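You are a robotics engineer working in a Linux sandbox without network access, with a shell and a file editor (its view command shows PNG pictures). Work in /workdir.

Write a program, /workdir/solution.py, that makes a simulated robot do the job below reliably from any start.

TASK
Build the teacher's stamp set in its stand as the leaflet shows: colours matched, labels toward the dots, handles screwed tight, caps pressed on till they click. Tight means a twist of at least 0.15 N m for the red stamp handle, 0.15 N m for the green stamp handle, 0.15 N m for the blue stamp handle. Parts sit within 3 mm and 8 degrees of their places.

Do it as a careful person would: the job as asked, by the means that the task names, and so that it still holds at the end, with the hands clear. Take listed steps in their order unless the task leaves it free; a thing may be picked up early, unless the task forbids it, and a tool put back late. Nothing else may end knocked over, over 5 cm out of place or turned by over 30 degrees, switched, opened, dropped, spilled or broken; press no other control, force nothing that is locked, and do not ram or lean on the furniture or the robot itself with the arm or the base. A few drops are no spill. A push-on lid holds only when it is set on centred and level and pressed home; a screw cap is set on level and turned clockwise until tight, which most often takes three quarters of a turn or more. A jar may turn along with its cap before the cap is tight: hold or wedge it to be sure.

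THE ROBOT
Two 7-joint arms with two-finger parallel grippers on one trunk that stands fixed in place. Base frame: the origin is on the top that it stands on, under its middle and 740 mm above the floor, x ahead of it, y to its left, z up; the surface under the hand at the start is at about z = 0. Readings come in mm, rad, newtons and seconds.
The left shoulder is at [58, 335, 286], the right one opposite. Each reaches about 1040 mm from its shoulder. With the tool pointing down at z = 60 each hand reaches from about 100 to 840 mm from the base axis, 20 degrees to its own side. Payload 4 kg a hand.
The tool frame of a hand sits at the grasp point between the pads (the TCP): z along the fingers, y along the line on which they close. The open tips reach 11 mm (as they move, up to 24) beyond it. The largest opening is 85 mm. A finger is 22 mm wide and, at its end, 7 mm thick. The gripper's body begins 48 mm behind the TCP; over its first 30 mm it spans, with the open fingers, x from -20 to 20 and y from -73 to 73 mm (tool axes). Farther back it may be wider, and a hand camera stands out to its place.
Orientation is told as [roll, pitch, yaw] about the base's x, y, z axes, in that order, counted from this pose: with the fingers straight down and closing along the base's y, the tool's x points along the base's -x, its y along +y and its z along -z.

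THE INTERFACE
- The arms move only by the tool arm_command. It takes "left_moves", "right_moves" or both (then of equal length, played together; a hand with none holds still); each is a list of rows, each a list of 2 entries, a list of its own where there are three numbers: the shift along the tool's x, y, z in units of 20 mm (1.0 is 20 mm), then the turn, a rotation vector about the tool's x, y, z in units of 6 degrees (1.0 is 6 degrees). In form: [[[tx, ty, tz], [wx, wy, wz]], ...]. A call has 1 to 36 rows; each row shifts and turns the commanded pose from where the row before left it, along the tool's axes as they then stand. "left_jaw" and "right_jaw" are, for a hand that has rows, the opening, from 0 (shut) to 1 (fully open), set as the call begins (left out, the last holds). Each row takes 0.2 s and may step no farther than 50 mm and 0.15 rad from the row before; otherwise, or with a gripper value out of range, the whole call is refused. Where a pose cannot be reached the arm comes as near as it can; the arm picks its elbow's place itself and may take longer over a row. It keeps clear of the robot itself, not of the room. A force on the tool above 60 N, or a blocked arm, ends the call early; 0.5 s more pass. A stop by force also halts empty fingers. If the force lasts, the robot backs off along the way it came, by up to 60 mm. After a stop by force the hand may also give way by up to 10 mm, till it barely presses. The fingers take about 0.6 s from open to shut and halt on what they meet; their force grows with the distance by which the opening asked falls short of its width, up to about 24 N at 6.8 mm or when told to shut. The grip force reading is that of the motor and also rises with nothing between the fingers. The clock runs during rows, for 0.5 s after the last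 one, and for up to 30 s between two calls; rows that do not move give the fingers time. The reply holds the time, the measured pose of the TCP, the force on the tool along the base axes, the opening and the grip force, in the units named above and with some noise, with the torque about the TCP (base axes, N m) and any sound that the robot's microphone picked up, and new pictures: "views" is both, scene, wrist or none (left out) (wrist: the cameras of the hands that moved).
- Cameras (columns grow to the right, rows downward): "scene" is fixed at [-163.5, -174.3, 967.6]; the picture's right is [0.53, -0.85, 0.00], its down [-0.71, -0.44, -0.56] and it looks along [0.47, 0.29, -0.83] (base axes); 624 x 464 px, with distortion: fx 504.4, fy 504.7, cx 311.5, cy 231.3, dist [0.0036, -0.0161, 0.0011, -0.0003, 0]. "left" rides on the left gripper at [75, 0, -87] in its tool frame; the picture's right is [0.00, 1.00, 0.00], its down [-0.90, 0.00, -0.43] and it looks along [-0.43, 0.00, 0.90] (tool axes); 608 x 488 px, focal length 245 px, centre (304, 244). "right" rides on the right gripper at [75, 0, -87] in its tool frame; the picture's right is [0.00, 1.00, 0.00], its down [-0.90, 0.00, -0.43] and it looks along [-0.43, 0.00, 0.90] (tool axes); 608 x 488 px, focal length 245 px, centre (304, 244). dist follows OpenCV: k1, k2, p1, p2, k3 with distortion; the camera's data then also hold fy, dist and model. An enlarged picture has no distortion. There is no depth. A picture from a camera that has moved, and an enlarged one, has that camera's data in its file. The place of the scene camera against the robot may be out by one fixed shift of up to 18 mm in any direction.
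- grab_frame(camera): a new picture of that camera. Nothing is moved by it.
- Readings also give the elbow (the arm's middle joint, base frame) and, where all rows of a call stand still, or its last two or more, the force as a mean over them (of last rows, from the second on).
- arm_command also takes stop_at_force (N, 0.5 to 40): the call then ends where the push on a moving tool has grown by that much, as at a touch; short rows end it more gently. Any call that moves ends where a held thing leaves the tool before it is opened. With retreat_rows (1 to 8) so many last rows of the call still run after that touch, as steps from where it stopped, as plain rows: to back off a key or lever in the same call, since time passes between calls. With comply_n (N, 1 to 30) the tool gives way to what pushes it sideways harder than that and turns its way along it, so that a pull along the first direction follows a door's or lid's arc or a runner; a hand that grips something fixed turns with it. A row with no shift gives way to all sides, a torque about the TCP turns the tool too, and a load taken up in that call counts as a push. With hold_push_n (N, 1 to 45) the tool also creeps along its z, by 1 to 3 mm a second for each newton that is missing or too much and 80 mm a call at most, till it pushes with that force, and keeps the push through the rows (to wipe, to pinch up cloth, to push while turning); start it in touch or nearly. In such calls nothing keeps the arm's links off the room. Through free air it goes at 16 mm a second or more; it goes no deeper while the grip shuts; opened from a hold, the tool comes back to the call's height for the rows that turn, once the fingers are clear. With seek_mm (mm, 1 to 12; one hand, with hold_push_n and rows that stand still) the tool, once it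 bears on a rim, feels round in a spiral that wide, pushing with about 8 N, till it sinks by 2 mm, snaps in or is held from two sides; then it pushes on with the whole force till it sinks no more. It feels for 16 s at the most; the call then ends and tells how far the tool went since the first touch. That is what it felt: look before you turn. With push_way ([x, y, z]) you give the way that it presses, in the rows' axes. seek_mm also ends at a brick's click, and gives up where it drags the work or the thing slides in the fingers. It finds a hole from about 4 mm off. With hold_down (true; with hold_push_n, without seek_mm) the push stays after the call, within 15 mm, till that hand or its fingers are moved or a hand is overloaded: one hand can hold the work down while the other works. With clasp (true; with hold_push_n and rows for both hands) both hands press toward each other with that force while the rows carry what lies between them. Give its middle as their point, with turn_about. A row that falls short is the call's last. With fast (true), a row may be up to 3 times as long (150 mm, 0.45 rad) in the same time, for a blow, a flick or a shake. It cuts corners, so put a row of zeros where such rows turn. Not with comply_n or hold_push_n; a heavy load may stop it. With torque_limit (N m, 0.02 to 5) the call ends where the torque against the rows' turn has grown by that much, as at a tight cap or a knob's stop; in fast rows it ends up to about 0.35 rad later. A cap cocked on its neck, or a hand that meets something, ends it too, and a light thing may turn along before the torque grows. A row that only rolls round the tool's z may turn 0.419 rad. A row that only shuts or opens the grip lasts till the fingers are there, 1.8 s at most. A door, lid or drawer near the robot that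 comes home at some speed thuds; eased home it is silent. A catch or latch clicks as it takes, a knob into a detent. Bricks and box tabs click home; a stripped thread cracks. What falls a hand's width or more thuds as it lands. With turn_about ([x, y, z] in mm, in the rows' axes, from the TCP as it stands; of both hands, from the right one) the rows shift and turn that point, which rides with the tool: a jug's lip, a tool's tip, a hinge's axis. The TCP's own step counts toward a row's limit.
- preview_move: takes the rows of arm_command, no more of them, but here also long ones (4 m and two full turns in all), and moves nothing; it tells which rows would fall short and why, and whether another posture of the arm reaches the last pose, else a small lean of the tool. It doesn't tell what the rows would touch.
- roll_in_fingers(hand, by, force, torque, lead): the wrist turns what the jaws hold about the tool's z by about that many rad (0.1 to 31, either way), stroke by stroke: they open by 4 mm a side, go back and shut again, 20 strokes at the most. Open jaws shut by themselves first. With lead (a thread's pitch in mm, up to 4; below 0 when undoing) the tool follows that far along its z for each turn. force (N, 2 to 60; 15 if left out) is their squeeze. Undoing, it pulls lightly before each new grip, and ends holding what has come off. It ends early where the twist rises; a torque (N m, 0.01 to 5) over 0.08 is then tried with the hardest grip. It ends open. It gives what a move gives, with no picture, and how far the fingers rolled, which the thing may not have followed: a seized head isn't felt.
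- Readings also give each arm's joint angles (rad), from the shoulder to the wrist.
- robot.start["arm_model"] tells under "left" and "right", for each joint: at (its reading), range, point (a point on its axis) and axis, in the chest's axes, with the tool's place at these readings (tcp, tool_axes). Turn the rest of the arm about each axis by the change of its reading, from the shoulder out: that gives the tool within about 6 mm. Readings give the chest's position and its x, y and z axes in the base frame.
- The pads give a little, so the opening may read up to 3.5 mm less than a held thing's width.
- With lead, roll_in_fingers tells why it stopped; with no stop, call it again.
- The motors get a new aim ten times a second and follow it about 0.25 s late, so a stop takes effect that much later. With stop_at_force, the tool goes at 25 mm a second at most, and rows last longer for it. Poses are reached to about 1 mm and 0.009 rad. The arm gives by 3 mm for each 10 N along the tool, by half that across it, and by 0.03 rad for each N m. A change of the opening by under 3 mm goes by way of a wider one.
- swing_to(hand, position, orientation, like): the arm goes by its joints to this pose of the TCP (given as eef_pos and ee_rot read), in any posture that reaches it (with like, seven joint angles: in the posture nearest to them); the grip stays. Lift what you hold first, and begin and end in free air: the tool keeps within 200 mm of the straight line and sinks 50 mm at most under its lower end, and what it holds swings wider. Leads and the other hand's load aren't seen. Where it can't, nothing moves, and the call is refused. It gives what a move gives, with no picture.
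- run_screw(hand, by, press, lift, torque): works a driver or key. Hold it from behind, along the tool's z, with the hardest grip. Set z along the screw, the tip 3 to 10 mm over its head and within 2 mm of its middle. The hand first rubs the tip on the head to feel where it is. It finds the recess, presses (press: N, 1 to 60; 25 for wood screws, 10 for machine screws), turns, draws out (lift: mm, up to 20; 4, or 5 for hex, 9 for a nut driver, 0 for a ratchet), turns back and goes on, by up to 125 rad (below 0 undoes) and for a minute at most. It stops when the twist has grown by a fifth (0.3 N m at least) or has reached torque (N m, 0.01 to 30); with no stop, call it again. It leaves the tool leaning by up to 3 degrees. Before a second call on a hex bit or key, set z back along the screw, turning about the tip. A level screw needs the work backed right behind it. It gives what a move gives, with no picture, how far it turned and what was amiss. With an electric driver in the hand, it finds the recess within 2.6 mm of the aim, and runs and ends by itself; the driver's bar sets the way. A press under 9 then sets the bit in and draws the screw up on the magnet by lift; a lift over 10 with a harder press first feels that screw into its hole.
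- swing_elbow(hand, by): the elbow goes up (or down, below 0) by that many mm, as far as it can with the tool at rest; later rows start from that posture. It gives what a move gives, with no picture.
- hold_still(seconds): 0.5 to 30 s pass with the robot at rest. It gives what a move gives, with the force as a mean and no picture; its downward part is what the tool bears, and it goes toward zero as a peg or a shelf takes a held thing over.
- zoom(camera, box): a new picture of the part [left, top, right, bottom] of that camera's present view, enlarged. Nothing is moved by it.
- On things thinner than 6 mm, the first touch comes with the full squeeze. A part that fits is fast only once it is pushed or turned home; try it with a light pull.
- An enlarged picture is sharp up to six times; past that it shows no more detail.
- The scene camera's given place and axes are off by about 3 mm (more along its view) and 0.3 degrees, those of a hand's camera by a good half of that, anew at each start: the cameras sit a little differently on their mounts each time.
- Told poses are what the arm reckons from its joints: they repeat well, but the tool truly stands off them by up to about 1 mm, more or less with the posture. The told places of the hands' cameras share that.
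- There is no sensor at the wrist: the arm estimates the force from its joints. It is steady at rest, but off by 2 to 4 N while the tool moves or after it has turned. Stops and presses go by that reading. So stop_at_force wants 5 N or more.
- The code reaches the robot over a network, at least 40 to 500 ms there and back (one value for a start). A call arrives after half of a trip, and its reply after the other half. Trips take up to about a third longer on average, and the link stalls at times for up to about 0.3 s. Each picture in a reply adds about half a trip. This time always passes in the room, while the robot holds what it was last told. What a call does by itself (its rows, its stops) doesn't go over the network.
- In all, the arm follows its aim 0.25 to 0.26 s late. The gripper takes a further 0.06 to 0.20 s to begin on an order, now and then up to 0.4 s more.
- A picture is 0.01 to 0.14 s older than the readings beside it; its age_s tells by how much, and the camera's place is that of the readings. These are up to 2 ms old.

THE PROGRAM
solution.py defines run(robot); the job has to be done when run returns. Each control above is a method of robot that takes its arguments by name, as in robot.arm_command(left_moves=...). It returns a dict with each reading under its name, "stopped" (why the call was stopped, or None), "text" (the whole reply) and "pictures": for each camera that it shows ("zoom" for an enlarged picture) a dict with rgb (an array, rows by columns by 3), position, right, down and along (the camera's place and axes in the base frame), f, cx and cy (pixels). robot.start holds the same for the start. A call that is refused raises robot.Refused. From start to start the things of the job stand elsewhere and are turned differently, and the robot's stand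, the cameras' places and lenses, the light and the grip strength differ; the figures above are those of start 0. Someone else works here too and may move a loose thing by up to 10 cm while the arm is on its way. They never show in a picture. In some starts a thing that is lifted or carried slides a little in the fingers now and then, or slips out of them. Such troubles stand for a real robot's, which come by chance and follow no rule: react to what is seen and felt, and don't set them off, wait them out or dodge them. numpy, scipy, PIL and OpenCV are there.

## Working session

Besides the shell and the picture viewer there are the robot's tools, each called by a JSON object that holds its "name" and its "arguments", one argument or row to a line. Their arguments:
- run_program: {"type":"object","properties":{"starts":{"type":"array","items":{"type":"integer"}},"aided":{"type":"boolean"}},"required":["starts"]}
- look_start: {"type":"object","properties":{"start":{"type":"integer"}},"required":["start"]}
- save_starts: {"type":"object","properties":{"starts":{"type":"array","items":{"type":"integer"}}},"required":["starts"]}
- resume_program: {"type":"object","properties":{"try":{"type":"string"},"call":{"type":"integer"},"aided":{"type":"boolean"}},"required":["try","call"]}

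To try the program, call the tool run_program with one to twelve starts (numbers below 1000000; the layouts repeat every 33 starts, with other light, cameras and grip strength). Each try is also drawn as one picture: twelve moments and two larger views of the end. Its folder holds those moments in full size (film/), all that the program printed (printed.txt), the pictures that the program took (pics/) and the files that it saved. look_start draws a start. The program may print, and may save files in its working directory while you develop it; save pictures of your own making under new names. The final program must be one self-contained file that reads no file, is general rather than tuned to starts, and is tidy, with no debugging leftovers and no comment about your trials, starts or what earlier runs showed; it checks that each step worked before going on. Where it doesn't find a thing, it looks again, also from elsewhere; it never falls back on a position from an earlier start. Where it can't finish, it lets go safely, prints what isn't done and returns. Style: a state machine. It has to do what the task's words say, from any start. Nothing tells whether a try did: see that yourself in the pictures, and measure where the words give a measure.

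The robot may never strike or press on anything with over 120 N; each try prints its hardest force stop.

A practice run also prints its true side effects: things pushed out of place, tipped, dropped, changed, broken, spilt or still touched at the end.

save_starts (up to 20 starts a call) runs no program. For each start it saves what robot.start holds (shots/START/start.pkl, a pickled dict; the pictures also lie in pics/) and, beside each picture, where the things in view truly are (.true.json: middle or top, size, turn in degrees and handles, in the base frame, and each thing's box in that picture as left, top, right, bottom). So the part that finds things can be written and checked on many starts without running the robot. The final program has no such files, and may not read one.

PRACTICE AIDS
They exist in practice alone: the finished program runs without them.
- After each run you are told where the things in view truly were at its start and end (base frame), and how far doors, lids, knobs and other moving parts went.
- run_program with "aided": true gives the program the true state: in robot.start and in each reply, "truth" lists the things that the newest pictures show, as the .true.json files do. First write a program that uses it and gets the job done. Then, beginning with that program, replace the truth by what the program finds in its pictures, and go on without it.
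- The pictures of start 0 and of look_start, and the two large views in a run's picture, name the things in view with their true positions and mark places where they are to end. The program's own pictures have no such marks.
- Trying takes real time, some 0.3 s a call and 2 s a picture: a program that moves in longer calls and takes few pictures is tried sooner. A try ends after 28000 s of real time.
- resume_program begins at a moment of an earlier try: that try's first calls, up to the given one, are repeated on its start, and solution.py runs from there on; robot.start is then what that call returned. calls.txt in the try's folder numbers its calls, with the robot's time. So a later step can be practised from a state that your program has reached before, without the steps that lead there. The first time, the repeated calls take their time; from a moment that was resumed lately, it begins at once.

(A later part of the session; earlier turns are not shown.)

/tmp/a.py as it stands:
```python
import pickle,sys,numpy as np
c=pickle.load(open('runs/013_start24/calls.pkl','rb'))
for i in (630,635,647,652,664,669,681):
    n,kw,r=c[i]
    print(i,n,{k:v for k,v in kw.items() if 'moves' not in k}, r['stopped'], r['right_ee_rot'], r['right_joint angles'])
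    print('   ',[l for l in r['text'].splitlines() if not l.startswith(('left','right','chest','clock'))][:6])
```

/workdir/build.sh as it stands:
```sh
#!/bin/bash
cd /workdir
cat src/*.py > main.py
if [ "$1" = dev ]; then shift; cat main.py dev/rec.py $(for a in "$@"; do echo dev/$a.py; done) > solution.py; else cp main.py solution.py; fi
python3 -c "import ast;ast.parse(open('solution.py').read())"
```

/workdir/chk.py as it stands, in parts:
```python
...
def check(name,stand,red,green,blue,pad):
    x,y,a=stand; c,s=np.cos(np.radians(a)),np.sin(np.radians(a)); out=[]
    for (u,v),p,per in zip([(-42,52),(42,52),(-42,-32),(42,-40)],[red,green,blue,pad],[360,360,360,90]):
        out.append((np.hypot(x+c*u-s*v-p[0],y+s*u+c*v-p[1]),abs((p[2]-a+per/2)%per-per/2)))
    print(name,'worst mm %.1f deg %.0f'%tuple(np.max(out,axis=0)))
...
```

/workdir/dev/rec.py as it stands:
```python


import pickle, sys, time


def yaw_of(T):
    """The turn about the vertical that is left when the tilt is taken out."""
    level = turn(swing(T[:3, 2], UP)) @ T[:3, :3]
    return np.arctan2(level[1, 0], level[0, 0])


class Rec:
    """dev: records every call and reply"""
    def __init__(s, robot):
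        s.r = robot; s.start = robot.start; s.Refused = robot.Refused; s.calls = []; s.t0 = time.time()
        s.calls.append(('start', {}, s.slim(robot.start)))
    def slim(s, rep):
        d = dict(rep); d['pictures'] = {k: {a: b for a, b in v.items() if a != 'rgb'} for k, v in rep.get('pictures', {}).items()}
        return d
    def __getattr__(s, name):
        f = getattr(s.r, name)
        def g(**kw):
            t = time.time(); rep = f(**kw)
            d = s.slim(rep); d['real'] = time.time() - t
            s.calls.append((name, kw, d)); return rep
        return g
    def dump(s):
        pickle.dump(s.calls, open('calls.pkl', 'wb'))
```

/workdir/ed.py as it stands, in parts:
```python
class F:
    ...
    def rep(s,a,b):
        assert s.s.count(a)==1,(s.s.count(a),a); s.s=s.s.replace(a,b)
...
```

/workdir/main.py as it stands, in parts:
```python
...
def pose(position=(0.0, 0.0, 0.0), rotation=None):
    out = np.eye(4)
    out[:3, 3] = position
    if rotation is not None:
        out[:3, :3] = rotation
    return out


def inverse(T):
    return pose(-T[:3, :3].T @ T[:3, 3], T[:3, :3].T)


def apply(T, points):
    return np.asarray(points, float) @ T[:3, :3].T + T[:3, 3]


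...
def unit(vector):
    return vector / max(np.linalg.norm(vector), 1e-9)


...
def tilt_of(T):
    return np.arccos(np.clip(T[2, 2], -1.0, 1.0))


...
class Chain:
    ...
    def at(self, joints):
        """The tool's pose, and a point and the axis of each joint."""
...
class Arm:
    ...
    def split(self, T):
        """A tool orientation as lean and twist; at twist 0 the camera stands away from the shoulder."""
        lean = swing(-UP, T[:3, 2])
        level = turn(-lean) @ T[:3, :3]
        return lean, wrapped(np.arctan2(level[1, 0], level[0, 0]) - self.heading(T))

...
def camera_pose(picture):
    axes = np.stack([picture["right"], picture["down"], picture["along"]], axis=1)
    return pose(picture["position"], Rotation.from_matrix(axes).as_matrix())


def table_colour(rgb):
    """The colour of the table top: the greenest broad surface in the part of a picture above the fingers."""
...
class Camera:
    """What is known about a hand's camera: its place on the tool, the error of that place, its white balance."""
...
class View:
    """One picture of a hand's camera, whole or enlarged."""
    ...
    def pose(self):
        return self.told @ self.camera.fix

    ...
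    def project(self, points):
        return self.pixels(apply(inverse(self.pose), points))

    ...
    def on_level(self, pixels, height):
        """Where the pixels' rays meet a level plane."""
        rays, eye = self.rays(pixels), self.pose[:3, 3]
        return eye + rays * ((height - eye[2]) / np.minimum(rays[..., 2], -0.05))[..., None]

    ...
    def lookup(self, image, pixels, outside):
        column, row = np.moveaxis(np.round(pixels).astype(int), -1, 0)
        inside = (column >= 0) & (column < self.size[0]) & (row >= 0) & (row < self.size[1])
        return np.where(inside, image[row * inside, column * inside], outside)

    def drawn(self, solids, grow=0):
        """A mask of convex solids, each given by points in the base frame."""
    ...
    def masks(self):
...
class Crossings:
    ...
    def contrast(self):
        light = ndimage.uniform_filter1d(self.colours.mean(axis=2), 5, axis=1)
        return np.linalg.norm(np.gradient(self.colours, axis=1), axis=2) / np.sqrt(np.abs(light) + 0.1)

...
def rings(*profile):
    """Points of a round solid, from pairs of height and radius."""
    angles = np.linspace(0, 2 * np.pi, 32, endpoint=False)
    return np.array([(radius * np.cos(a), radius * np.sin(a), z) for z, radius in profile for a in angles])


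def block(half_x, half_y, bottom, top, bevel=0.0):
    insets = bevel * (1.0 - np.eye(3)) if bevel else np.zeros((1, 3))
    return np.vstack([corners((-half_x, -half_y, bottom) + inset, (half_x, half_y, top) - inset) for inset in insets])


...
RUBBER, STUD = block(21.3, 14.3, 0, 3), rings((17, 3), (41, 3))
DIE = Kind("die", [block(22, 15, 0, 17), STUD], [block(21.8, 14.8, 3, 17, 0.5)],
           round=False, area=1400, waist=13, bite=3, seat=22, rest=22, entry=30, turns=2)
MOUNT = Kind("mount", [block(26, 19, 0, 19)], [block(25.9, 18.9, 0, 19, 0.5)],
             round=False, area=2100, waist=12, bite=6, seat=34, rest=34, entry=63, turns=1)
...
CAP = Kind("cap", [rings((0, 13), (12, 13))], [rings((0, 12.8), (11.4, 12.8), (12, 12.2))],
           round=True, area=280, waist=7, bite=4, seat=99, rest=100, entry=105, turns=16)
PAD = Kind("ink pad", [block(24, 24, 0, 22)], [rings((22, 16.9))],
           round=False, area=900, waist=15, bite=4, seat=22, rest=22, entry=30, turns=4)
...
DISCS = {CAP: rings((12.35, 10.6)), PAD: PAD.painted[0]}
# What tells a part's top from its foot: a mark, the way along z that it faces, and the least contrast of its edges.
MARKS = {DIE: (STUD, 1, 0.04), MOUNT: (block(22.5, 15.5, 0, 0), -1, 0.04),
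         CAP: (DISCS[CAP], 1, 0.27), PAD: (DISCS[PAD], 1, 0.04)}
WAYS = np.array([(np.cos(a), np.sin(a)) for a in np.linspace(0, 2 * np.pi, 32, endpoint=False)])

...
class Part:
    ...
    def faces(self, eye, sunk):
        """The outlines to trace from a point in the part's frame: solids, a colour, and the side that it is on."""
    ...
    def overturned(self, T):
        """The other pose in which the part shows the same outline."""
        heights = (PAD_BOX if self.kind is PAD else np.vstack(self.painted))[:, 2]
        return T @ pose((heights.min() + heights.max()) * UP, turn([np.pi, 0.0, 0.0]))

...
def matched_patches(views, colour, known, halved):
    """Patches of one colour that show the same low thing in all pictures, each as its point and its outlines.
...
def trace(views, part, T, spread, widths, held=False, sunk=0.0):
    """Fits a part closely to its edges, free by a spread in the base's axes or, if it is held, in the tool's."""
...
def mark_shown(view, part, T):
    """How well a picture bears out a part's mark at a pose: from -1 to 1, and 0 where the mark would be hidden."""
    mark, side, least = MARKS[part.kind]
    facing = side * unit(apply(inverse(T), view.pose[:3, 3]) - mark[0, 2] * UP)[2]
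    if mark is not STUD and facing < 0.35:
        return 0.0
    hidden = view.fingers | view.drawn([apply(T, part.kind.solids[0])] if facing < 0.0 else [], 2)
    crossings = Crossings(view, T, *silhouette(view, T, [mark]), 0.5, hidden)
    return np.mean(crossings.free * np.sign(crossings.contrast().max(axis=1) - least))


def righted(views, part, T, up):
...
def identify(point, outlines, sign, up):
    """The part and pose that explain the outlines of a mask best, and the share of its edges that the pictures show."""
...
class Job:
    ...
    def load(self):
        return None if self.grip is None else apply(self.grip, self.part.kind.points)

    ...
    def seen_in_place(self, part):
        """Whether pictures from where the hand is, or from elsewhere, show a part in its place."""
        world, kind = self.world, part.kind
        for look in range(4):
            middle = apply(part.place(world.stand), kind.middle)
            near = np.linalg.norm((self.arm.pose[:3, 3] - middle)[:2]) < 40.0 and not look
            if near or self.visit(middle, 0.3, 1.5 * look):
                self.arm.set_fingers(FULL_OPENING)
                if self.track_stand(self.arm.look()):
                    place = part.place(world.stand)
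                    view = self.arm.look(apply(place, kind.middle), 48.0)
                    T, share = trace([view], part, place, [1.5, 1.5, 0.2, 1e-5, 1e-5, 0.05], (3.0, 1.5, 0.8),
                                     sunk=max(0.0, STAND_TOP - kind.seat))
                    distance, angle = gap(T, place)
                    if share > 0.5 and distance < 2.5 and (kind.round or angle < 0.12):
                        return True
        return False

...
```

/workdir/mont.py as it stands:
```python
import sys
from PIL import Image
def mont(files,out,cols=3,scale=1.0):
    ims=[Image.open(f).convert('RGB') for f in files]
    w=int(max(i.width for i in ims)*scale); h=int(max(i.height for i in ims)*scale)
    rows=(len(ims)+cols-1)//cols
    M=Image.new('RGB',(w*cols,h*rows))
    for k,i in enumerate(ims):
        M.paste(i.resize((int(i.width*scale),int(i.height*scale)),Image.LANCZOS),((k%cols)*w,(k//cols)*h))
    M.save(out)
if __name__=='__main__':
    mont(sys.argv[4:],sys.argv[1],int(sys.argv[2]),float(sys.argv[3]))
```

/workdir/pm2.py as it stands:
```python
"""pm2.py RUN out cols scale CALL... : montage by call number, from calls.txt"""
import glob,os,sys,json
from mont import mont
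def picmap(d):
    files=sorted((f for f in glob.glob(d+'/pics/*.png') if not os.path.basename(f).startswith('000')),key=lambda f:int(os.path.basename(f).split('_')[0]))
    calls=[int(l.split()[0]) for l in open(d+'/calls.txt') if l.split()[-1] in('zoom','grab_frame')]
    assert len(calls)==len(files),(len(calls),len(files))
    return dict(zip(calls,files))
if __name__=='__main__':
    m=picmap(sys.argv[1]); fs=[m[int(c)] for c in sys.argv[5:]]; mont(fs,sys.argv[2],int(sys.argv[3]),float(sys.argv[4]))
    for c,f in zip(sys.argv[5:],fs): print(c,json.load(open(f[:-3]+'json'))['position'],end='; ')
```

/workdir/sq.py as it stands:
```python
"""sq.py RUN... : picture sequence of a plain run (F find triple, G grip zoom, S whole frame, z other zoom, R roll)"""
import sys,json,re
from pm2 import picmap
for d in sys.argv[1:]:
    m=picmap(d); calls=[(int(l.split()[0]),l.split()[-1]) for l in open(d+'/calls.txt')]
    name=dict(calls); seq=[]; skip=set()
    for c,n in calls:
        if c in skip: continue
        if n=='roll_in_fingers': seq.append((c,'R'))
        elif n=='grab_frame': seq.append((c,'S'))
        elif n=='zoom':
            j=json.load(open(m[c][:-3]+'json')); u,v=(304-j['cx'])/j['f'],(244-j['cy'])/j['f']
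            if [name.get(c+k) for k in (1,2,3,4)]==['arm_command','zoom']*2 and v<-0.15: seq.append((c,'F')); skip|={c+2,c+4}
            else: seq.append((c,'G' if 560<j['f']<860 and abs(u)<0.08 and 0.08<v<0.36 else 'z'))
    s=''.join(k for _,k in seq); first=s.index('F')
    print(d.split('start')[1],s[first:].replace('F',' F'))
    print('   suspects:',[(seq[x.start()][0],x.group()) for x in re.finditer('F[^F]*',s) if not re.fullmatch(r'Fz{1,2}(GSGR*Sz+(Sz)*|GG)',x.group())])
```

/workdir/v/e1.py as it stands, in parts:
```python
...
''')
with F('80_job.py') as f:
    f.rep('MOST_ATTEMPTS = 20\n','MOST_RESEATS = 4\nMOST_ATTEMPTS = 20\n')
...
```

```bash
cd /workdir; cat > chk28.py <<'E'
from chk import check
for r in [(656264,(411,30,0),(370,81,1),(453,81,1),(369,-2,1),(453,-10,90)),
(39334,(331,280,-93),(385,320,-93),(381,236,-93),(302,325,-93),(289,241,177)),
(564174,(244,245,-86),(293,291,-86),(300,208,-86),(208,285,-86),(206,199,94)),
(259652,(412,17,1),(370,69,1),(453,70,1),(371,-16,1),(454,-22,91)),
(403108,(350,149,-178),(393,99,-178),(310,96,-178),(391,182,-177),(307,188,-178)),
(215369,(411,29,1),(369,82,0),(453,81,1),(369,-3,1),(453,-11,-90)),
(96032,(455,-6,-90),(507,36,-89),(508,-48,-89),(423,35,-89),(416,-47,-180)),
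(645793,(425,4,3),(381,53,3),(465,59,3),(386,-31,3),(469,-33,93)),
(355858,(402,14,1),(360,64,1),(443,66,2),(361,-18,1),(445,-26,-179)),
(331134,(223,122,-93),(276,162,-93),(271,78,-93),(193,166,-93),(181,83,-3)),
(121545,(245,237,-87),(295,281,-86),(300,197,-87),(210,276,-87),(207,193,93)),
(74979,(274,198,-92),(326,238,-91),(325,154,-90),(243,240,-91),(233,157,-2))]: check(*r)
E
python3 chk28.py; python3 sq.py runs/028_*; python3 - <<'E'
import glob
from mont import mont
order=[656264,39334,564174,259652,403108,215369,96032,645793,355858,331134,121545,74979]
mont([sorted(glob.glob(f'runs/028_start{s}/film/*.png'))[-1] for s in order],'v/m1.png',4,0.62)
E
cmp solution.py v/solution_v9.py && cmp solution.py runs/028_start74979/solution.py && echo final_is_tested_file
```

```text
656264 worst mm 1.4 deg 1
39334 worst mm 1.6 deg 0
564174 worst mm 1.7 deg 0
259652 worst mm 1.2 deg 0
403108 worst mm 0.9 deg 1
215369 worst mm 2.0 deg 1
96032 worst mm 1.4 deg 1
645793 worst mm 1.5 deg 0
355858 worst mm 1.5 deg 1
331134 worst mm 1.9 deg 0
121545 worst mm 1.5 deg 1
74979 worst mm 1.4 deg 2
121545  Fz FzGG Fz FzGG Fz FzGSGSz FzGSGSz FzGSGSz FzzGSGSzz FzzGSGSzz FzzGSGSzz FzGG FzGSGRRSz FzGG FzGG FzGSGRRSz FzGSGRRSz FzGG FzGSGSz FzG FzGSGSz FzGG FzGSGSz FzGG FzGSGSGSzSzSzSzSzSzSzSGSzSzSz FS FS FS FS FS FS FS FS FS FS FzGG FzGG FzGG FzGSGSzSzSzSz
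   suspects: [(81, 'Fz'), (123, 'Fz'), (173, 'Fz'), (666, 'FzG'), (819, 'FzGSGSGSzSzSzSzSzSzSzSGSzSzSz'), (918, 'FS'), (926, 'FS'), (934, 'FS'), (942, 'FS'), (950, 'FS'), (958, 'FS'), (968, 'FS'), (978, 'FS'), (986, 'FS'), (994, 'FS')]
215369  FzGSGSz FzGSGSz FzGSGSz FzzGSGSzz FzzGSGSzz FzzGG FzzGSGSzz F FSSSSSSSSSSSSSSSSSS FzGG FzGSGRRSz FzGSGRRSz FzGSGRRSz FzGSGSz FzGSGSz FzGSGSz FzGSGSzSzSzSz
   suspects: [(337, 'F'), (344, 'FSSSSSSSSSSSSSSSSSS')]
259652  FzGG FzGSGSz FzGSGSz FzGSGSz FzzGSGSzz FzzGSGSzz FzzGSGSzz FzGSGRRSz FzGSGRRSz FS FS F FSSSSSSSSSSSSSSSSSS FzGG FzGSGRRSz FzGSGSz FzGSGSz FzGSGSz FzGSGSzSzSzSz
   suspects: [(397, 'FS'), (405, 'FS'), (420, 'F'), (433, 'FSSSSSSSSSSSSSSSSSS')]
331134  FzGG Fz FzGSGSz FzGSGSz FzGSG FzGG FzGG FzGSGSz FzzGSGSzz FzzGSGSzz FzzGSGSzz FzGSGRRSz FzGSGRRSz FzGSGRRSz FzGSGSz FzGSGSz FzGG FzGSGSz FzGG FzGSGSzSzSzSz
   suspects: [(102, 'Fz'), (183, 'FzGSG')]
355858  Fz FzGSGSz FzGG FzGSGSz FzGSGSz FzzGSGSzz FzzGG FzzGSGSzz FzzGSGSzz FzGSGRRSz FzGSGRRSz FzGSGRRSz FzGSGSz FzGSGSz FzGSGSz FzGSGSzSzSzSz
   suspects: [(100, 'Fz')]
39334  FzGSGSz FzGSGSz FzGSGSz FzzGSGSzz FzzGSGSzz Fzz FzzGSGSzz FzGG FzGSGRRSz FzGSGRRSz FzGG FzGSGRRSz FzGSGSz FzGSGSz FzGSGSz FzGSGSzSzSzSz
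   suspects: [(262, 'Fzz')]
403108  FzGSGSz FzG FzGG FzGSGSz FzGSGSz FzzGSGSzz FzzGSGSzz FzzGSGSzz FzGG FzGG FzGSGRRSz FzGSGRRSz FzGSGRRSz FzGSGSz FzGSGSz FzGG FzGSGSz FzGSGSzSzSzSz
   suspects: [(111, 'FzG')]
564174  FzGG FzGSGSz FzGSGSz FzGSGSz Fzz FzGG Fz FzzGSGSzz FzzGSGSzz FzzGSGSzz FzGG FzGSGRRSz FzGG FzGG FzGSGRRSz FzGSGRRSz FzGG FzGSGSz FzGG FzGSGSz FzGG FzGSGSz FzGG FzGSGSzSzSzSz
   suspects: [(211, 'Fzz'), (264, 'Fz')]
645793  FS FzG FzGG FzGG FzGSGSz FzGSGSz FzGSGSz FzzGSGSzz FzzGSGSzz FzzGSGSzz FzGG FzGG FzGSGRRSz FS FzGG FzGSGRRSz FzGSGRRSz FzGSGSz FzGSGSz FzGSGSz FzGSGSzSzSzSz
   suspects: [(87, 'FS'), (95, 'FzG'), (492, 'FS')]
656264  FzGSGSGSz Fz FzGG FS FzGSGSz FzGSGSz FzzGG FzzGSGSzz FzzGSGSzz Fzz FzzGG FzzGSGSzz FzGG FzGG FzGSGRRSz FzGG FzGSGRRSz FzGSGRRSz FzGSGSz FzGSGSz Fz FzGG FzGSGSz FzGSGSzSzSzSz
   suspects: [(89, 'FzGSGSGSz'), (134, 'Fz'), (173, 'FS'), (362, 'Fzz'), (704, 'Fz')]
74979  FzGSGSz FzGG FzGSGSz FzGSGSz FzzGSGSzz FzzGSGSzz FzzGSGSzz FzGG FzGSGRRSz FzGG FzGG FzGG FzGSGRRSz FzGG FzGSGRRSz FzGSGSz FzGG FzGSGSz FzGG FzGSGSz FzGG FzGSGSzSzSzSz
   suspects: []
96032  FzGG FzGSGSz FzGSGSz Fz FzGSGSz FzzGSGSzz FzzGSGSzz FzzGSGSzz FzGSGRRSz FzGG FzGG FzGSGRRSz FzGSGRRSz FzGSGSz FzGSGSz FzGG FzGSGSz FzGSGSzSzSzSz
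   suspects: [(181, 'Fz')]
final_is_tested_file
```

View /workdir/v/m1.png

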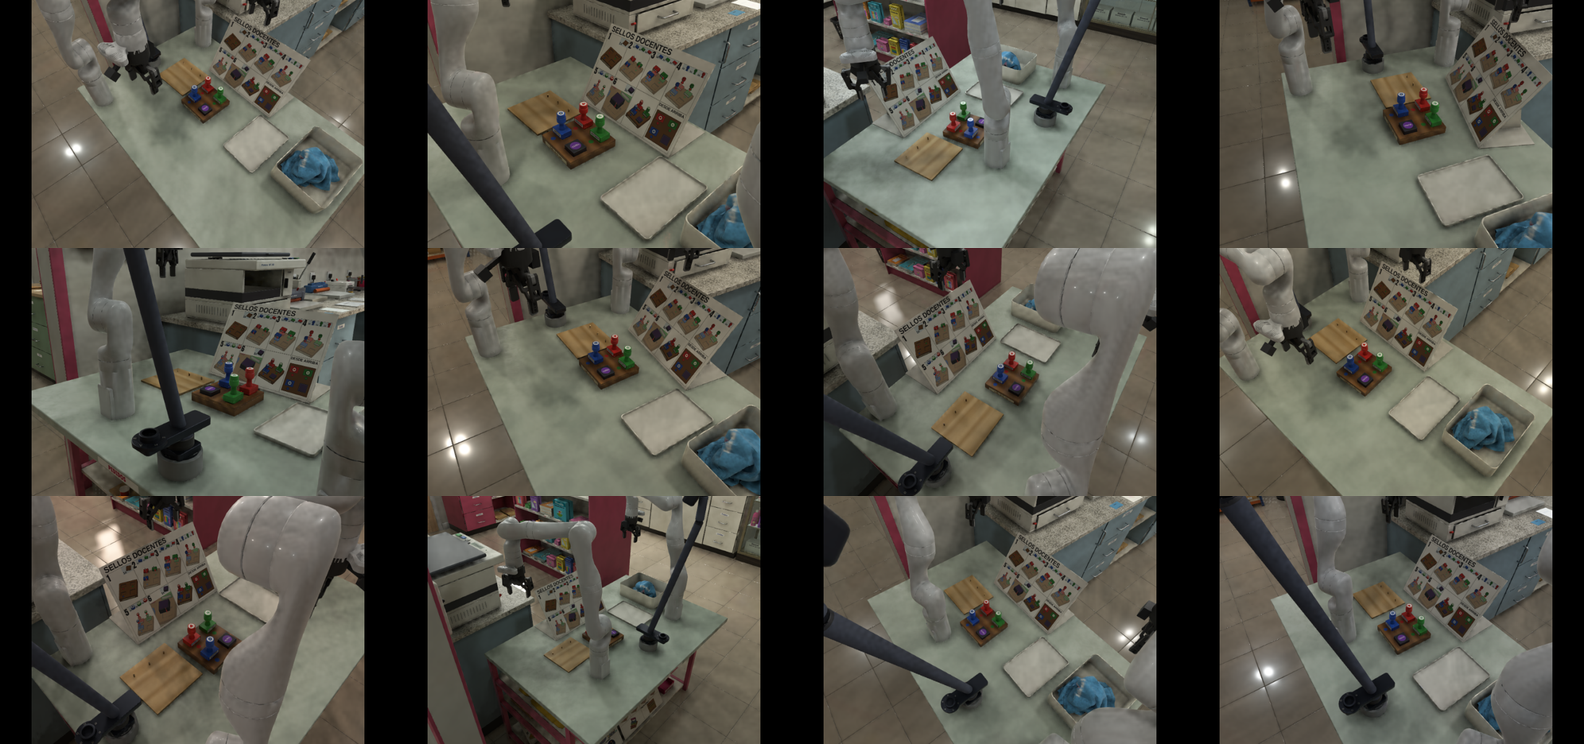

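```bash
cd /workdir && for s in 403108:111:150 645793:95:135 331134:183:235 121545:666:705 121545:819:1130; do IFS=: read a b c <<< $s; echo -n "$a: "; awk -v b=$b -v c=$c '$1>=b && $1<=c && ($NF=="zoom"||$NF=="grab_frame"){printf $1":"substr($NF,1,1)" "}' runs/028_start$a/calls.txt; echo; done
```

```text
403108: 111:z 113:z 115:z 119:z 125:z 133:z 135:z 137:z 143:z 149:z 
645793: 95:z 97:z 99:z 103:z 109:z 117:z 119:z 121:z 125:z 131:z 134:z 
331134: 183:z 185:z 187:z 191:z 197:z 200:g 201:z 213:z 215:z 217:z 221:z 227:z 230:z 
121545: 666:z 668:z 670:z 677:z 683:z 691:z 693:z 695:z 701:z 
121545: 819:z 821:z 823:z 827:z 833:z 836:g 837:z 845:g 846:z 856:g 857:z 860:g 861:z 864:g 865:z 868:g 869:z 872:g 873:z 876:g 877:z 883:g 884:z 902:g 903:z 906:g 907:z 910:g 911:z 914:g 915:z 918:z 920:z 922:z 923:g 926:z 928:z 930:z 931:g 934:z 936:z 938:z 939:g 942:z 944:z 946:z 947:g 950:z 952:z 954:z 955:g 958:z 960:z 962:z 963:g 968:z 970:z 972:z 973:g 978:z 980:z 982:z 983:g 986:z 988:z 990:z 991:g 994:z 996:z 998:z 999:g 1002:z 1004:z 1006:z 1012:z 1018:z 1021:z 1031:z 1033:z 1035:z 1039:z 1045:z 1048:z 1058:z 1060:z 1062:z 1066:z 1072:z 1075:z 1085:z 1087:z 1089:z 1093:z 1099:z 1102:g 1103:z 1113:g 1114:z 1117:g 1118:z 1121:g 1122:z 1125:g 1126:z 
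```

```bash
cd /workdir && python3 - <<'E'
from pm2 import picmap
from mont import mont
fs=[]
for s,cs in [(403108,[125,133]),(645793,[109,117]),(331134,[201,213]),(121545,[683,691,833,837,846,857,861,877,884,903,918,1002])]:
    m=picmap(f'runs/028_start{s}'); fs+=[m[c] for c in cs]
mont(fs,'v/m2.png',6,0.42)
E
sed -n '837,905p' runs/028_start121545/calls.txt | awk '{printf $1":"$2":"substr($NF,1,1)" "}'
```

```text
837:1679.8:z 838:1680.8:a 839:1685.3:a 840:1687.1:a 841:1687.4:p 842:1688.7:a 843:1688.9:p 844:1690.0:a 845:1690.1:g 846:1690.3:z 847:1691.2:a 848:1695.1:a 849:1697.5:a 850:1699.0:a 851:1701.9:a 852:1703.4:a 853:1703.5:p 854:1704.9:a 855:1706.7:a 856:1706.8:g 857:1707.0:z 858:1707.5:p 859:1709.5:a 860:1709.5:g 861:1709.7:z 862:1710.0:p 863:1711.6:a 864:1711.7:g 865:1711.9:z 866:1712.2:p 867:1713.4:a 868:1713.5:g 869:1713.6:z 870:1714.0:p 871:1716.8:a 872:1716.8:g 873:1717.0:z 874:1717.3:p 875:1721.0:a 876:1721.0:g 877:1721.2:z 878:1721.6:p 879:1727.5:a 880:1727.6:p 881:1730.2:a 882:1732.0:a 883:1732.0:g 884:1732.2:z 885:1732.4:p 886:1735.0:a 887:1736.8:a 888:1737.0:p 889:1742.8:a 890:1745.4:a 891:1747.0:a 892:1748.6:a 893:1750.3:a 894:1752.0:a 895:1752.7:a 896:1755.0:a 897:1772.4:a 898:1774.6:a 899:1774.7:p 900:1776.3:a 901:1778.1:a 902:1778.2:g 903:1778.3:z 904:1778.7:p 905:1781.3:a 
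```

View /workdir/v/m2.png

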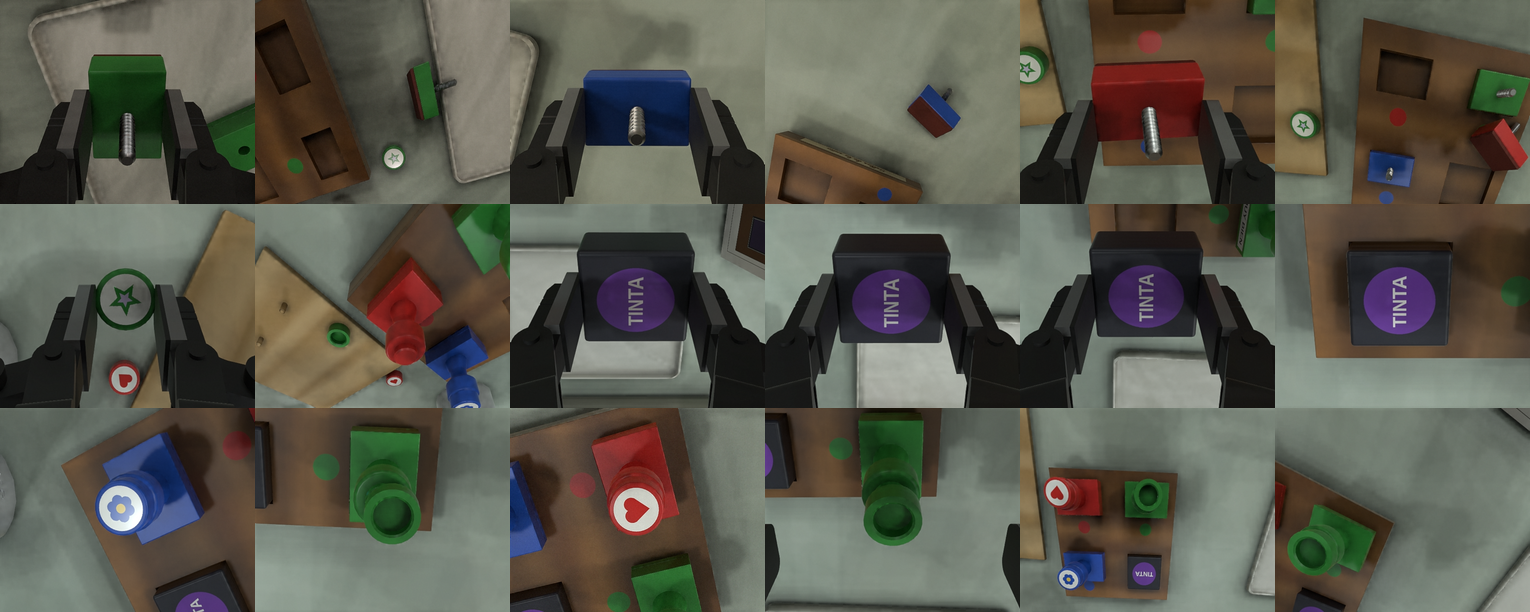

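```bash
cd /workdir; cat > tc.py <<'E'
import json,cv2,numpy as np,main as m,pm2,time,sys,pickle,glob
cv2.setNumThreads(1)
def pic(f):
    p=json.load(open(f[:-3]+'json')); p['rgb']=cv2.imread(f)[...,::-1].copy(); return p
mount=m.pose([75,0,-87],m.Rotation.from_matrix(np.array([[0,1,0],[-.9,0,-.43],[-.43,0,.9]]).T).as_matrix())
def white(view,part,T,r):
    eye=m.apply(m.inverse(T),view.pose[:3,3])
    if m.unit(eye-12.35*m.UP)[2]<0.35: return np.nan
    px=view.project(m.apply(T,m.rings((12.35,r)))); return 1-view.lookup(view.masks['faint '+part.colour],px,False).mean()
t0=time.time()
for d in sys.argv[1:]:
    M=pm2.picmap(d); calls=[(int(l.split()[0]),l.split()[-1]) for l in open(d+'/calls.txt')]; name=dict(calls); cams={}
    for side in ('left','right'):
        fs=[M[c] for c,x in calls if x=='grab_frame' and side in M[c] and c<90]
        p=pic(fs[0]); cams[side]=m.Camera(p,m.camera_pose(p)@m.inverse(mount)); cams[side].tables=[m.table_colour(pic(f)['rgb']) for f in fs[:6]]
    frames=[c for c,x in calls if x=='grab_frame']; skip=set(); last=max(c for c,x in calls if x=='roll_in_fingers')
    for c,x in calls:
        if c<last or x!='zoom' or c in skip or [name.get(c+j) for j in (1,2,3,4)]!=['arm_command','zoom']*2: continue
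        skip|={c+2,c+4}; side='left' if 'left' in M[min(frames,key=lambda j:abs(j-c-14))] else 'right'
        V=[m.View(pic(M[j]),cams[side],85.0) for j in (c,c+2,c+4)]
        for colour in m.DOTS:
            for point,outl in m.matched_patches(V,colour,[],False):
                if point[2]>28 or np.mean([o.free for o in outl])<=0.6 or np.linalg.norm((V[0].on_level(V[0].size/2,10)-point)[:2])>25: continue
                part,T,q=m.identify(point,outl,colour,m.UP)
                if part.kind is not m.CAP or q<.5: continue
                U=T if T[2,2]>0 else part.overturned(T)
                print(d.split('start')[1],c,colour,'tilt',round(np.degrees(m.tilt_of(T))),'q %.2f'%q,'mark',np.round([m.mark_shown(v,part,U) for v in V],1),'white',*[np.round([white(v,part,U,r) for v in V],1) for r in (9.0,9.6)],flush=True)
    if time.time()-t0>70: break
E
export OMP_NUM_THREADS=1 OPENBLAS_NUM_THREADS=1; python3 tc.py runs/028_start121545 runs/028_start[2-9]* > v/c1.txt 2>&1 & python3 tc.py runs/027_* > v/c2.txt 2>&1; wait; cat v/c1.txt v/c2.txt; python3 pm2.py runs/028_start121545 v/m2.png 5 0.5 691 693 695 701 707 >/dev/null
```

```text
121545 598 blue tilt 1 q 0.95 mark [1. 1. 1.] white [1. 1. 1.] [1. 1. 1.]
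121545 626 blue tilt 0 q 0.97 mark [1. 1. 1.] white [1. 1. 1.] [1. 1. 1.]
121545 666 green tilt 2 q 0.95 mark [1. 1. 1.] white [1. 1. 1.] [1. 1. 1.]
121545 732 red tilt 1 q 0.95 mark [1. 1. 1.] white [1. 1. 1.] [1. 1. 1.]
121545 759 red tilt 2 q 0.95 mark [1. 1. 1.] white [1. 1. 1.] [1. 1. 1.]
121545 1031 green tilt 90 q 0.88 mark [0. 0. 0.] white [nan nan nan] [nan nan nan]
121545 1058 green tilt 90 q 0.95 mark [0. 0. 0.] white [nan nan nan] [nan nan nan]
121545 1085 green tilt 2 q 0.97 mark [1. 1. 1.] white [1. 1. 1.] [1. 1. 1.]
215369 551 blue tilt 2 q 0.95 mark [1. 1. 1.] white [1. 1. 1.] [1. 1. 1.]
215369 583 green tilt 3 q 0.94 mark [1. 1. 1.] white [1. 1. 1.] [1. 1. 1.]
215369 617 red tilt 2 q 0.94 mark [1. 1. 1.] white [1. 1. 1.] [1. 1. 1.]
259652 572 blue tilt 1 q 0.99 mark [1. 1. 1.] white [1. 1. 1.] [1. 1. 1.]
259652 604 green tilt 1 q 0.98 mark [1. 1. 1.] white [1. 1. 1.] [1. 1. 1.]
259652 646 red tilt 1 q 0.98 mark [1. 1. 1.] white [1. 1. 1.] [1. 1. 1.]
331134 537 blue tilt 1 q 0.98 mark [1. 1. 1.] white [1. 1. 1.] [1. 1. 1.]
331134 573 green tilt 2 q 0.89 mark [1. 1. 1.] white [1. 1. 1.] [1. 1. 1.]
331134 605 red tilt 1 q 0.98 mark [1. 1. 1.] white [1. 1. 1.] [1. 1. 1.]
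331134 632 red tilt 1 q 0.99 mark [1. 1. 1.] white [1. 1. 1.] [1. 1. 1.]
355858 510 blue tilt 3 q 0.93 mark [1. 1. 1.] white [1. 1. 1.] [1. 1. 1.]
355858 544 green tilt 1 q 0.95 mark [1. 1. 1.] white [1. 1. 1.] [1. 1. 1.]
355858 576 red tilt 1 q 0.95 mark [1. 1. 1.] white [1. 1. 1.] [1. 1. 1.]
39334 485 blue tilt 1 q 0.99 mark [1. 1. 1.] white [1. 1. 1.] [1. 1. 1.]
39334 516 green tilt 2 q 0.86 mark [1. 1. 1.] white [1. 1. 1.] [1. 1. 1.]
39334 548 red tilt 5 q 0.88 mark [1. 1. 1.] white [1. 1. 1.] [1. 1. 1.]
403108 514 blue tilt 2 q 0.93 mark [1. 1. 1.] white [1. 1. 1.] [1. 1. 1.]
403108 546 green tilt 1 q 0.95 mark [1. 1. 1.] white [1. 1. 1.] [1. 1. 1.]
403108 580 red tilt 1 q 0.99 mark [1. 1. 1.] white [1. 1. 1.] [1. 1. 1.]
403108 607 red tilt 1 q 0.97 mark [1. 1. 1.] white [1. 1. 1.] [1. 1. 1.]
564174 600 blue tilt 1 q 0.96 mark [1. 1. 1.] white [1. 1. 1.] [1. 1. 1.]
564174 629 blue tilt 1 q 1.00 mark [1. 1. 1.] white [1. 1. 1.] [1. 1. 1.]
564174 664 green tilt 2 q 0.94 mark [1. 1. 1.] white [1. 1. 1.] [1. 1. 1.]
564174 691 green tilt 1 q 0.98 mark [1. 1. 1.] white [1. 1. 1.] [1. 1. 1.]
564174 723 red tilt 0 q 0.97 mark [1. 1. 1.] white [1. 1. 1.] [1. 1. 1.]
564174 749 red tilt 3 q 0.95 mark [1.  0.8 1. ] white [1. 1. 1.] [1. 1. 1.]
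645793 598 blue tilt 3 q 0.90 mark [1. 1. 1.] white [1. 1. 1.] [1. 1. 1.]
645793 630 green tilt 1 q 0.95 mark [1. 1. 1.] white [1. 1. 1.] [1. 1. 1.]
645793 662 red tilt 1 q 0.98 mark [1. 1. 1.] white [1. 1. 1.] [1. 1. 1.]
656264 638 blue tilt 0 q 0.98 mark [1. 1. 1.] white [1. 1. 1.] [1. 1. 1.]
656264 672 green tilt 1 q 0.96 mark [1. 1. 1.] white [1. 1. 1.] [1. 1. 1.]
656264 704 red tilt 23 q 0.94 mark [1. 1. 1.] white [1. 1. 1.] [1. 1. 1.]
656264 722 red tilt 24 q 0.93 mark [1.  0.8 1. ] white [1. 1. 1.] [1. 1. 1.]
656264 751 red tilt 4 q 0.95 mark [1. 1. 1.] white [1. 1. 1.] [1. 1. 1.]
74979 577 blue tilt 1 q 0.93 mark [1. 1. 1.] white [1. 1. 1.] [1. 1. 1.]
74979 609 green tilt 0 q 0.97 mark [1. 1. 1.] white [1. 1. 1.] [1. 1. 1.]
74979 636 green tilt 1 q 0.96 mark [1. 1. 1.] white [1. 1. 1.] [1. 1. 1.]
74979 670 red tilt 3 q 0.93 mark [1. 1. 1.] white [1. 1. 1.] [1. 1. 1.]
74979 699 red tilt 3 q 0.91 mark [1. 1. 1.] white [1. 1. 1.] [1. 1. 1.]
96032 504 blue tilt 1 q 0.98 mark [1. 1. 1.] white [1. 1. 1.] [1. 1. 1.]
96032 536 green tilt 1 q 0.96 mark [1. 1. 1.] white [1. 1. 1.] [1. 1. 1.]
96032 572 red tilt 2 q 0.96 mark [1. 1. 1.] white [1. 1. 1.] [1. 1. 1.]
96032 599 red tilt 1 q 0.98 mark [1. 1. 1.] white [1. 1. 1.] [1. 1. 1.]
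1015 396 blue tilt 2 q 0.95 mark [1. 1. 1.] white [1. 1. 1.] [1. 1. 1.]
1015 428 green tilt 2 q 0.92 mark [1. 1. 1.] white [1. 1. 1.] [1. 1. 1.]
1015 460 red tilt 1 q 0.97 mark [1. 1. 1.] white [1. 1. 1.] [1. 1. 1.]
216054 549 blue tilt 2 q 0.97 mark [1. 1. 1.] white [1. 1. 1.] [1. 1. 1.]
216054 578 blue tilt 1 q 0.99 mark [1. 1. 1.] white [1. 1. 1.] [1. 1. 1.]
216054 613 green tilt 1 q 0.93 mark [1. 1. 1.] white [1. 1. 1.] [1. 1. 1.]
216054 640 green tilt 1 q 0.96 mark [1. 1. 1.] white [1. 1. 1.] [1. 1. 1.]
216054 674 red tilt 1 q 0.96 mark [1. 1. 1.] white [1. 1. 1.] [1. 1. 1.]
216054 701 red tilt 1 q 0.99 mark [1. 1. 1.] white [1. 1. 1.] [1. 1. 1.]
242976 502 blue tilt 0 q 0.96 mark [1. 1. 1.] white [1. 1. 1.] [1. 1. 1.]
242976 534 green tilt 26 q 0.90 mark [1. 1. 1.] white [1. 1. 1.] [1. 1. 1.]
242976 565 red tilt 1 q 0.99 mark [1. 1. 1.] white [1. 1. 1.] [1. 1. 1.]
242976 592 red tilt 1 q 0.97 mark [1. 1. 1.] white [1. 1. 1.] [1. 1. 1.]
319425 492 blue tilt 33 q 0.93 mark [1. 1. 1.] white [1. 1. 1.] [1. 1. 1.]
319425 519 blue tilt 2 q 0.95 mark [1. 1. 1.] white [1. 1. 1.] [1. 1. 1.]
319425 553 green tilt 1 q 0.97 mark [1. 1. 1.] white [1. 1. 1.] [1. 1. 1.]
319425 587 red tilt 1 q 0.97 mark [1. 1. 1.] white [1. 1. 1.] [1. 1. 1.]
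321717 460 blue tilt 0 q 0.96 mark [1. 1. 1.] white [1. 1. 1.] [1. 1. 1.]
321717 496 green tilt 1 q 0.98 mark [1. 1. 1.] white [1. 1. 1.] [1. 1. 1.]
321717 528 red tilt 3 q 0.93 mark [0.7 1.  1. ] white [1. 1. 1.] [1. 1. 1.]
321717 555 red tilt 2 q 0.93 mark [1. 1. 1.] white [1. 1. 1.] [1. 1. 1.]
4939 529 blue tilt 1 q 0.93 mark [1. 1. 1.] white [1. 1. 1.] [1. 1. 1.]
4939 573 green tilt 1 q 0.92 mark [1. 1. 1.] white [1. 1. 1.] [1. 1. 1.]
4939 605 red tilt 2 q 0.94 mark [1. 1. 1.] white [1. 1. 1.] [1. 1. 1.]
528532 441 blue tilt 1 q 0.98 mark [1. 1. 1.] white [1. 1. 1.] [1. 1. 1.]
528532 473 green tilt 0 q 0.98 mark [1. 1. 1.] white [1. 1. 1.] [1. 1. 1.]
528532 500 green tilt 0 q 0.98 mark [1. 1. 1.] white [1. 1. 1.] [1. 1. 1.]
528532 532 red tilt 3 q 0.89 mark [1. 1. 1.] white [1. 1. 1.] [1. 1. 1.]
542356 613 blue tilt 0 q 0.96 mark [1. 1. 1.] white [1. 1. 1.] [1. 1. 1.]
542356 646 green tilt 28 q 0.91 mark [1. 1. 1.] white [1. 1. 1.] [1. 1. 1.]
542356 674 green tilt 1 q 0.97 mark [1. 1. 1.] white [1. 1. 1.] [1. 1. 1.]
542356 708 red tilt 1 q 0.99 mark [1. 1. 1.] white [1. 1. 1.] [1. 1. 1.]
577019 499 blue tilt 23 q 0.95 mark [1. 1. 1.] white [1. 1. 1.] [1. 1. 1.]
577019 531 green tilt 1 q 0.94 mark [1. 1. 1.] white [1. 1. 1.] [1. 1. 1.]
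577019 563 red tilt 1 q 0.96 mark [1. 1. 1.] white [1. 1. 1.] [1. 1. 1.]
670742 481 blue tilt 2 q 0.99 mark [1. 1. 1.] white [1. 1. 1.] [1. 1. 1.]
670742 511 blue tilt 1 q 0.95 mark [1. 1. 1.] white [1. 1. 1.] [1. 1. 1.]
670742 545 green tilt 1 q 0.96 mark [1. 1. 1.] white [1. 1. 1.] [1. 1. 1.]
670742 577 red tilt 1 q 0.97 mark [1. 1. 1.] white [1. 1. 1.] [1. 1. 1.]
87554 476 blue tilt 1 q 0.97 mark [1. 1. 1.] white [1. 1. 1.] [1. 1. 1.]
87554 510 green tilt 0 q 0.97 mark [1. 1. 1.] white [1. 1. 1.] [1. 1. 1.]
87554 542 red tilt 7 q 0.87 mark [1. 1. 1.] white [1. 1. 1.] [1. 1. 1.]
909886 845 blue tilt 1 q 0.95 mark [1. 1. 1.] white [1. 1. 1.] [1. 1. 1.]
909886 877 green tilt 0 q 0.96 mark [1. 1. 1.] white [1. 1. 1.] [1. 1. 1.]
909886 905 green tilt 0 q 0.97 mark [1. 1. 1.] white [1. 1. 1.] [1. 1. 1.]
909886 939 red tilt 1 q 0.95 mark [1. 1. 1.] white [1. 1. 1.] [1. 1. 1.]
```

View /workdir/v/m2.png

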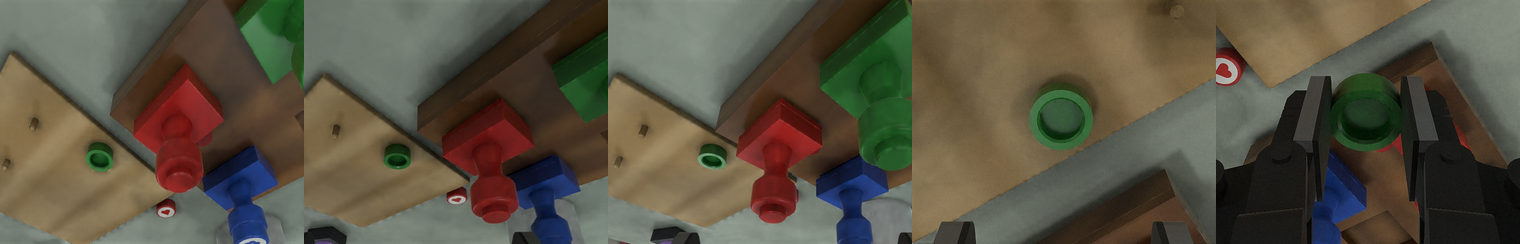

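```bash
cd /workdir && python3 - <<'E'
from ed import F
with F('55_parts.py') as f:
    f.rep('''# What tells a part's top from its foot: a mark, the way along z that it faces, and the least contrast of its edges.
MARKS = {DIE: (STUD, 1, 0.04), MOUNT: (block(22.5, 15.5, 0, 0), -1, 0.04),
         CAP: (DISCS[CAP], 1, 0.27), PAD: (DISCS[PAD], 1, 0.04)}
''','''# What tells a part's top from its foot: a mark, and the way along z that it faces.
MARKS = {DIE: (STUD, 1), MOUNT: (block(22.5, 15.5, 0, 0), -1), CAP: (rings((12.35, 9.4)), 1), PAD: (DISCS[PAD], 1)}
''')
    f.rep("mark, side, least = MARKS[part.kind]","mark, side = MARKS[part.kind]")
    f.rep('''        return 0.0
    hidden = view.fingers | view.drawn([apply(T, part.kind.solids[0])]''','''        return 0.0
    if part.kind is CAP:  # the white margin of its picture
        pixels = view.project(apply(T, mark))
        painted = view.lookup(view.masks["faint " + part.colour], pixels, False)
        return np.mean(~view.lookup(view.fingers, pixels, True) * np.where(painted, -1.0, 1.0))
    hidden = view.fingers | view.drawn([apply(T, part.kind.solids[0])]''')
    f.rep("crossings.contrast().max(axis=1) - least))","crossings.contrast().max(axis=1) - 0.04))")
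with F('80_job.py') as f:
    f.rep('''                    if share > 0.5 and distance < 2.5 and (kind.round or angle < 0.12):
''','''                    upright = kind is not CAP or mark_shown(view, part, T) >= 0.0
                    if share > 0.5 and distance < 2.5 and (kind.round or angle < 0.12) and upright:
''')
E
cat src/*.py > main.py; awk 'length>120' main.py | wc -l; cp v/solution_v9.py old9.py; cat > tc2.py <<'E'
import json,cv2,numpy as np,main as m,old9 as o,pm2,time,sys
cv2.setNumThreads(1)
def pic(f):
    p=json.load(open(f[:-3]+'json')); p['rgb']=cv2.imread(f)[...,::-1].copy(); return p
mount=m.pose([75,0,-87],m.Rotation.from_matrix(np.array([[0,1,0],[-.9,0,-.43],[-.43,0,.9]]).T).as_matrix())
def load(s):
    d=f'runs/028_start{s}'; M=pm2.picmap(d); calls=[(int(l.split()[0]),l.split()[-1]) for l in open(d+'/calls.txt')]; cams={}
    for side in ('left','right'):
        fs=[M[c] for c,x in calls if x=='grab_frame' and side in M[c] and c<90]
        p=pic(fs[0]); cams[side]=m.Camera(p,m.camera_pose(p)@m.inverse(mount)); cams[side].tables=[m.table_colour(pic(f)['rgb']) for f in fs[:6]]
    frames=[c for c,x in calls if x=='grab_frame']
    return M,calls,lambda c:m.View(pic(M[c]),cams['left' if 'left' in M[min(frames,key=lambda j:abs(j-c))] else 'right'],85.0)
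if sys.argv[1]=='a':
    M,calls,view=load(121545)
    for c in (691,918,926,934,942,950,958,968,978,986,994,1002):
        V=[view(j) for j in (c,c+2,c+4)]
        for mod in (o,m):
            for point,outl in mod.matched_patches(V,'green',[],False):
                part,T,q=mod.identify(point,outl,'green',m.UP)
                if part.kind is mod.CAP and q>.5:
                    U=T if T[2,2]>0 else part.overturned(T)
                    print(c,mod.__name__,np.round(point),'tilt',round(np.degrees(m.tilt_of(T))),'q %.2f'%q,np.round([mod.mark_shown(v,part,U) for v in V],1),flush=True)
else:
  ends={656264:((369,82),(453,82),(369,-2)),39334:((385,319),(381,235),(302,324)),564174:((293,291),(299,207),(209,285)),259652:((370,69),(453,70),(371,-15)),403108:((393,99),(310,96),(391,182)),215369:((369,81),(453,81),(370,-3)),96032:((507,36),(507,-48),(423,35)),645793:((381,54),(464,59),(386,-30)),355858:((360,64),(443,66),(361,-19)),331134:((276,161),(272,78),(193,166)),121545:((295,281),(300,197),(211,277)),74979:((327,239),(325,155),(244,241))}
  for s,e in ends.items():
    M,calls,view=load(s); name=dict(calls); last=max(c for c,x in calls if x=='roll_in_fingers'); out=[]
    for c,x in calls:
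        if c>last+8 and x=='zoom' and name[c-1]=='grab_frame':
            v=view(c); at=v.on_level(v.size/2,105)
            for colour,xy in zip(('red','green','blue'),e):
                if np.linalg.norm(at[:2]-xy)<12 and v.pose[2,3]>200 and v.f>700:
                    part=m.Part(colour,m.CAP); T,q=m.trace([v],part,m.pose([*at[:2],99]),[3,3,.2,1e-5,1e-5,.05],(5,3.,1.5,.8))
                    out.append(f'{c}{colour[0]}:{q:.1f}/{m.mark_shown(v,part,T):.1f}')
    print(s,*out,flush=True)
E
export OMP_NUM_THREADS=1 OPENBLAS_NUM_THREADS=1; timeout 100 python3 tc2.py a > v/c1.txt 2>&1 & timeout 100 python3 tc2.py b > v/c2.txt 2>&1; wait; cat v/c1.txt v/c2.txt
```

```text
0
691 old9 [301. 370.  13.] tilt 2 q 0.70 [-0.6 -0.3  0.9]
691 main [301. 370.  13.] tilt 179 q 0.87 [-1. -1. -1.]
656264 669b:0.8/1.0 701g:0.9/1.0 780r:0.9/1.0 819b:0.9/1.0 823g:0.8/1.0 827r:0.9/1.0
39334 513b:0.9/1.0 545g:0.9/1.0 566b:0.3/1.0 577r:0.9/1.0 612b:0.8/1.0 616g:0.8/1.0 620r:0.9/1.0
564174 658b:0.8/1.0 720g:0.7/1.0 777r:0.8/1.0 843b:0.9/1.0 847g:0.8/1.0 851r:0.8/1.0
259652 601b:0.4/1.0 641g:0.5/1.0 674r:0.9/1.0 712b:0.7/1.0 716g:0.6/1.0 720r:0.6/1.0
403108 543b:0.7/1.0 575g:0.7/1.0 636r:0.9/1.0 673b:0.8/1.0 677g:0.8/1.0 681r:0.8/1.0
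215369 580b:0.8/1.0 614g:0.9/1.0 646r:0.9/1.0 682b:0.9/1.0 686g:0.8/1.0 690r:0.9/1.0
96032 533b:0.8/1.0 567g:0.8/1.0 628r:0.9/1.0 666b:0.9/1.0 670g:0.8/1.0 674r:0.9/1.0
645793 627b:0.8/1.0 659g:0.8/1.0 691r:0.9/1.0 729b:0.9/1.0 733g:0.8/1.0 737r:0.9/1.0
355858 539b:0.8/1.0 573g:0.7/1.0 605r:0.8/1.0 641b:0.8/1.0 645g:0.8/1.0 649r:0.9/1.0
331134 567b:0.8/1.0 602g:0.8/1.0 661r:0.8/1.0 729b:0.7/1.0 733g:0.7/1.0 737r:0.7/1.0
121545 658b:0.8/1.0 729g:0.7/-1.0 788r:0.8/1.0 861b:0.9/1.0 865g:0.4/-1.0 869g:0.4/-1.0 873g:0.5/-1.0 877g:0.3/-1.0 884r:0.8/1.0 903g:0.6/-1.0 907g:0.8/-1.0 911g:0.6/-0.6 915g:0.6/-0.7 1114g:0.8/1.0 1118b:0.9/1.0 1122g:0.8/1.0 1126r:0.9/1.0
74979 606b:0.9/1.0 665g:0.8/1.0 730r:0.8/1.0 796b:0.8/1.0 800g:0.8/1.0 804r:0.8/1.0
```

```bash
cd /workdir && ./build.sh && cmp main.py solution.py && cp -r src src_v10 && cp solution.py v/solution_v10.py && python3 -c "import solution" && diff v/solution_v9.py solution.py | grep -c '^[<>]'; for s in 196655 820417 463902 57731 938260 374185 705548 148896 612073 283359; do echo -n "$s:$((s%33)):$(ls -d runs/*_start$s 2>/dev/null | wc -l) "; done
```

```text
16
196655:8:0 820417:4:0 463902:21:0 57731:14:0 938260:4:0 374185:31:0 705548:8:0 148896:0:0 612073:22:0 283359:21:0 
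```

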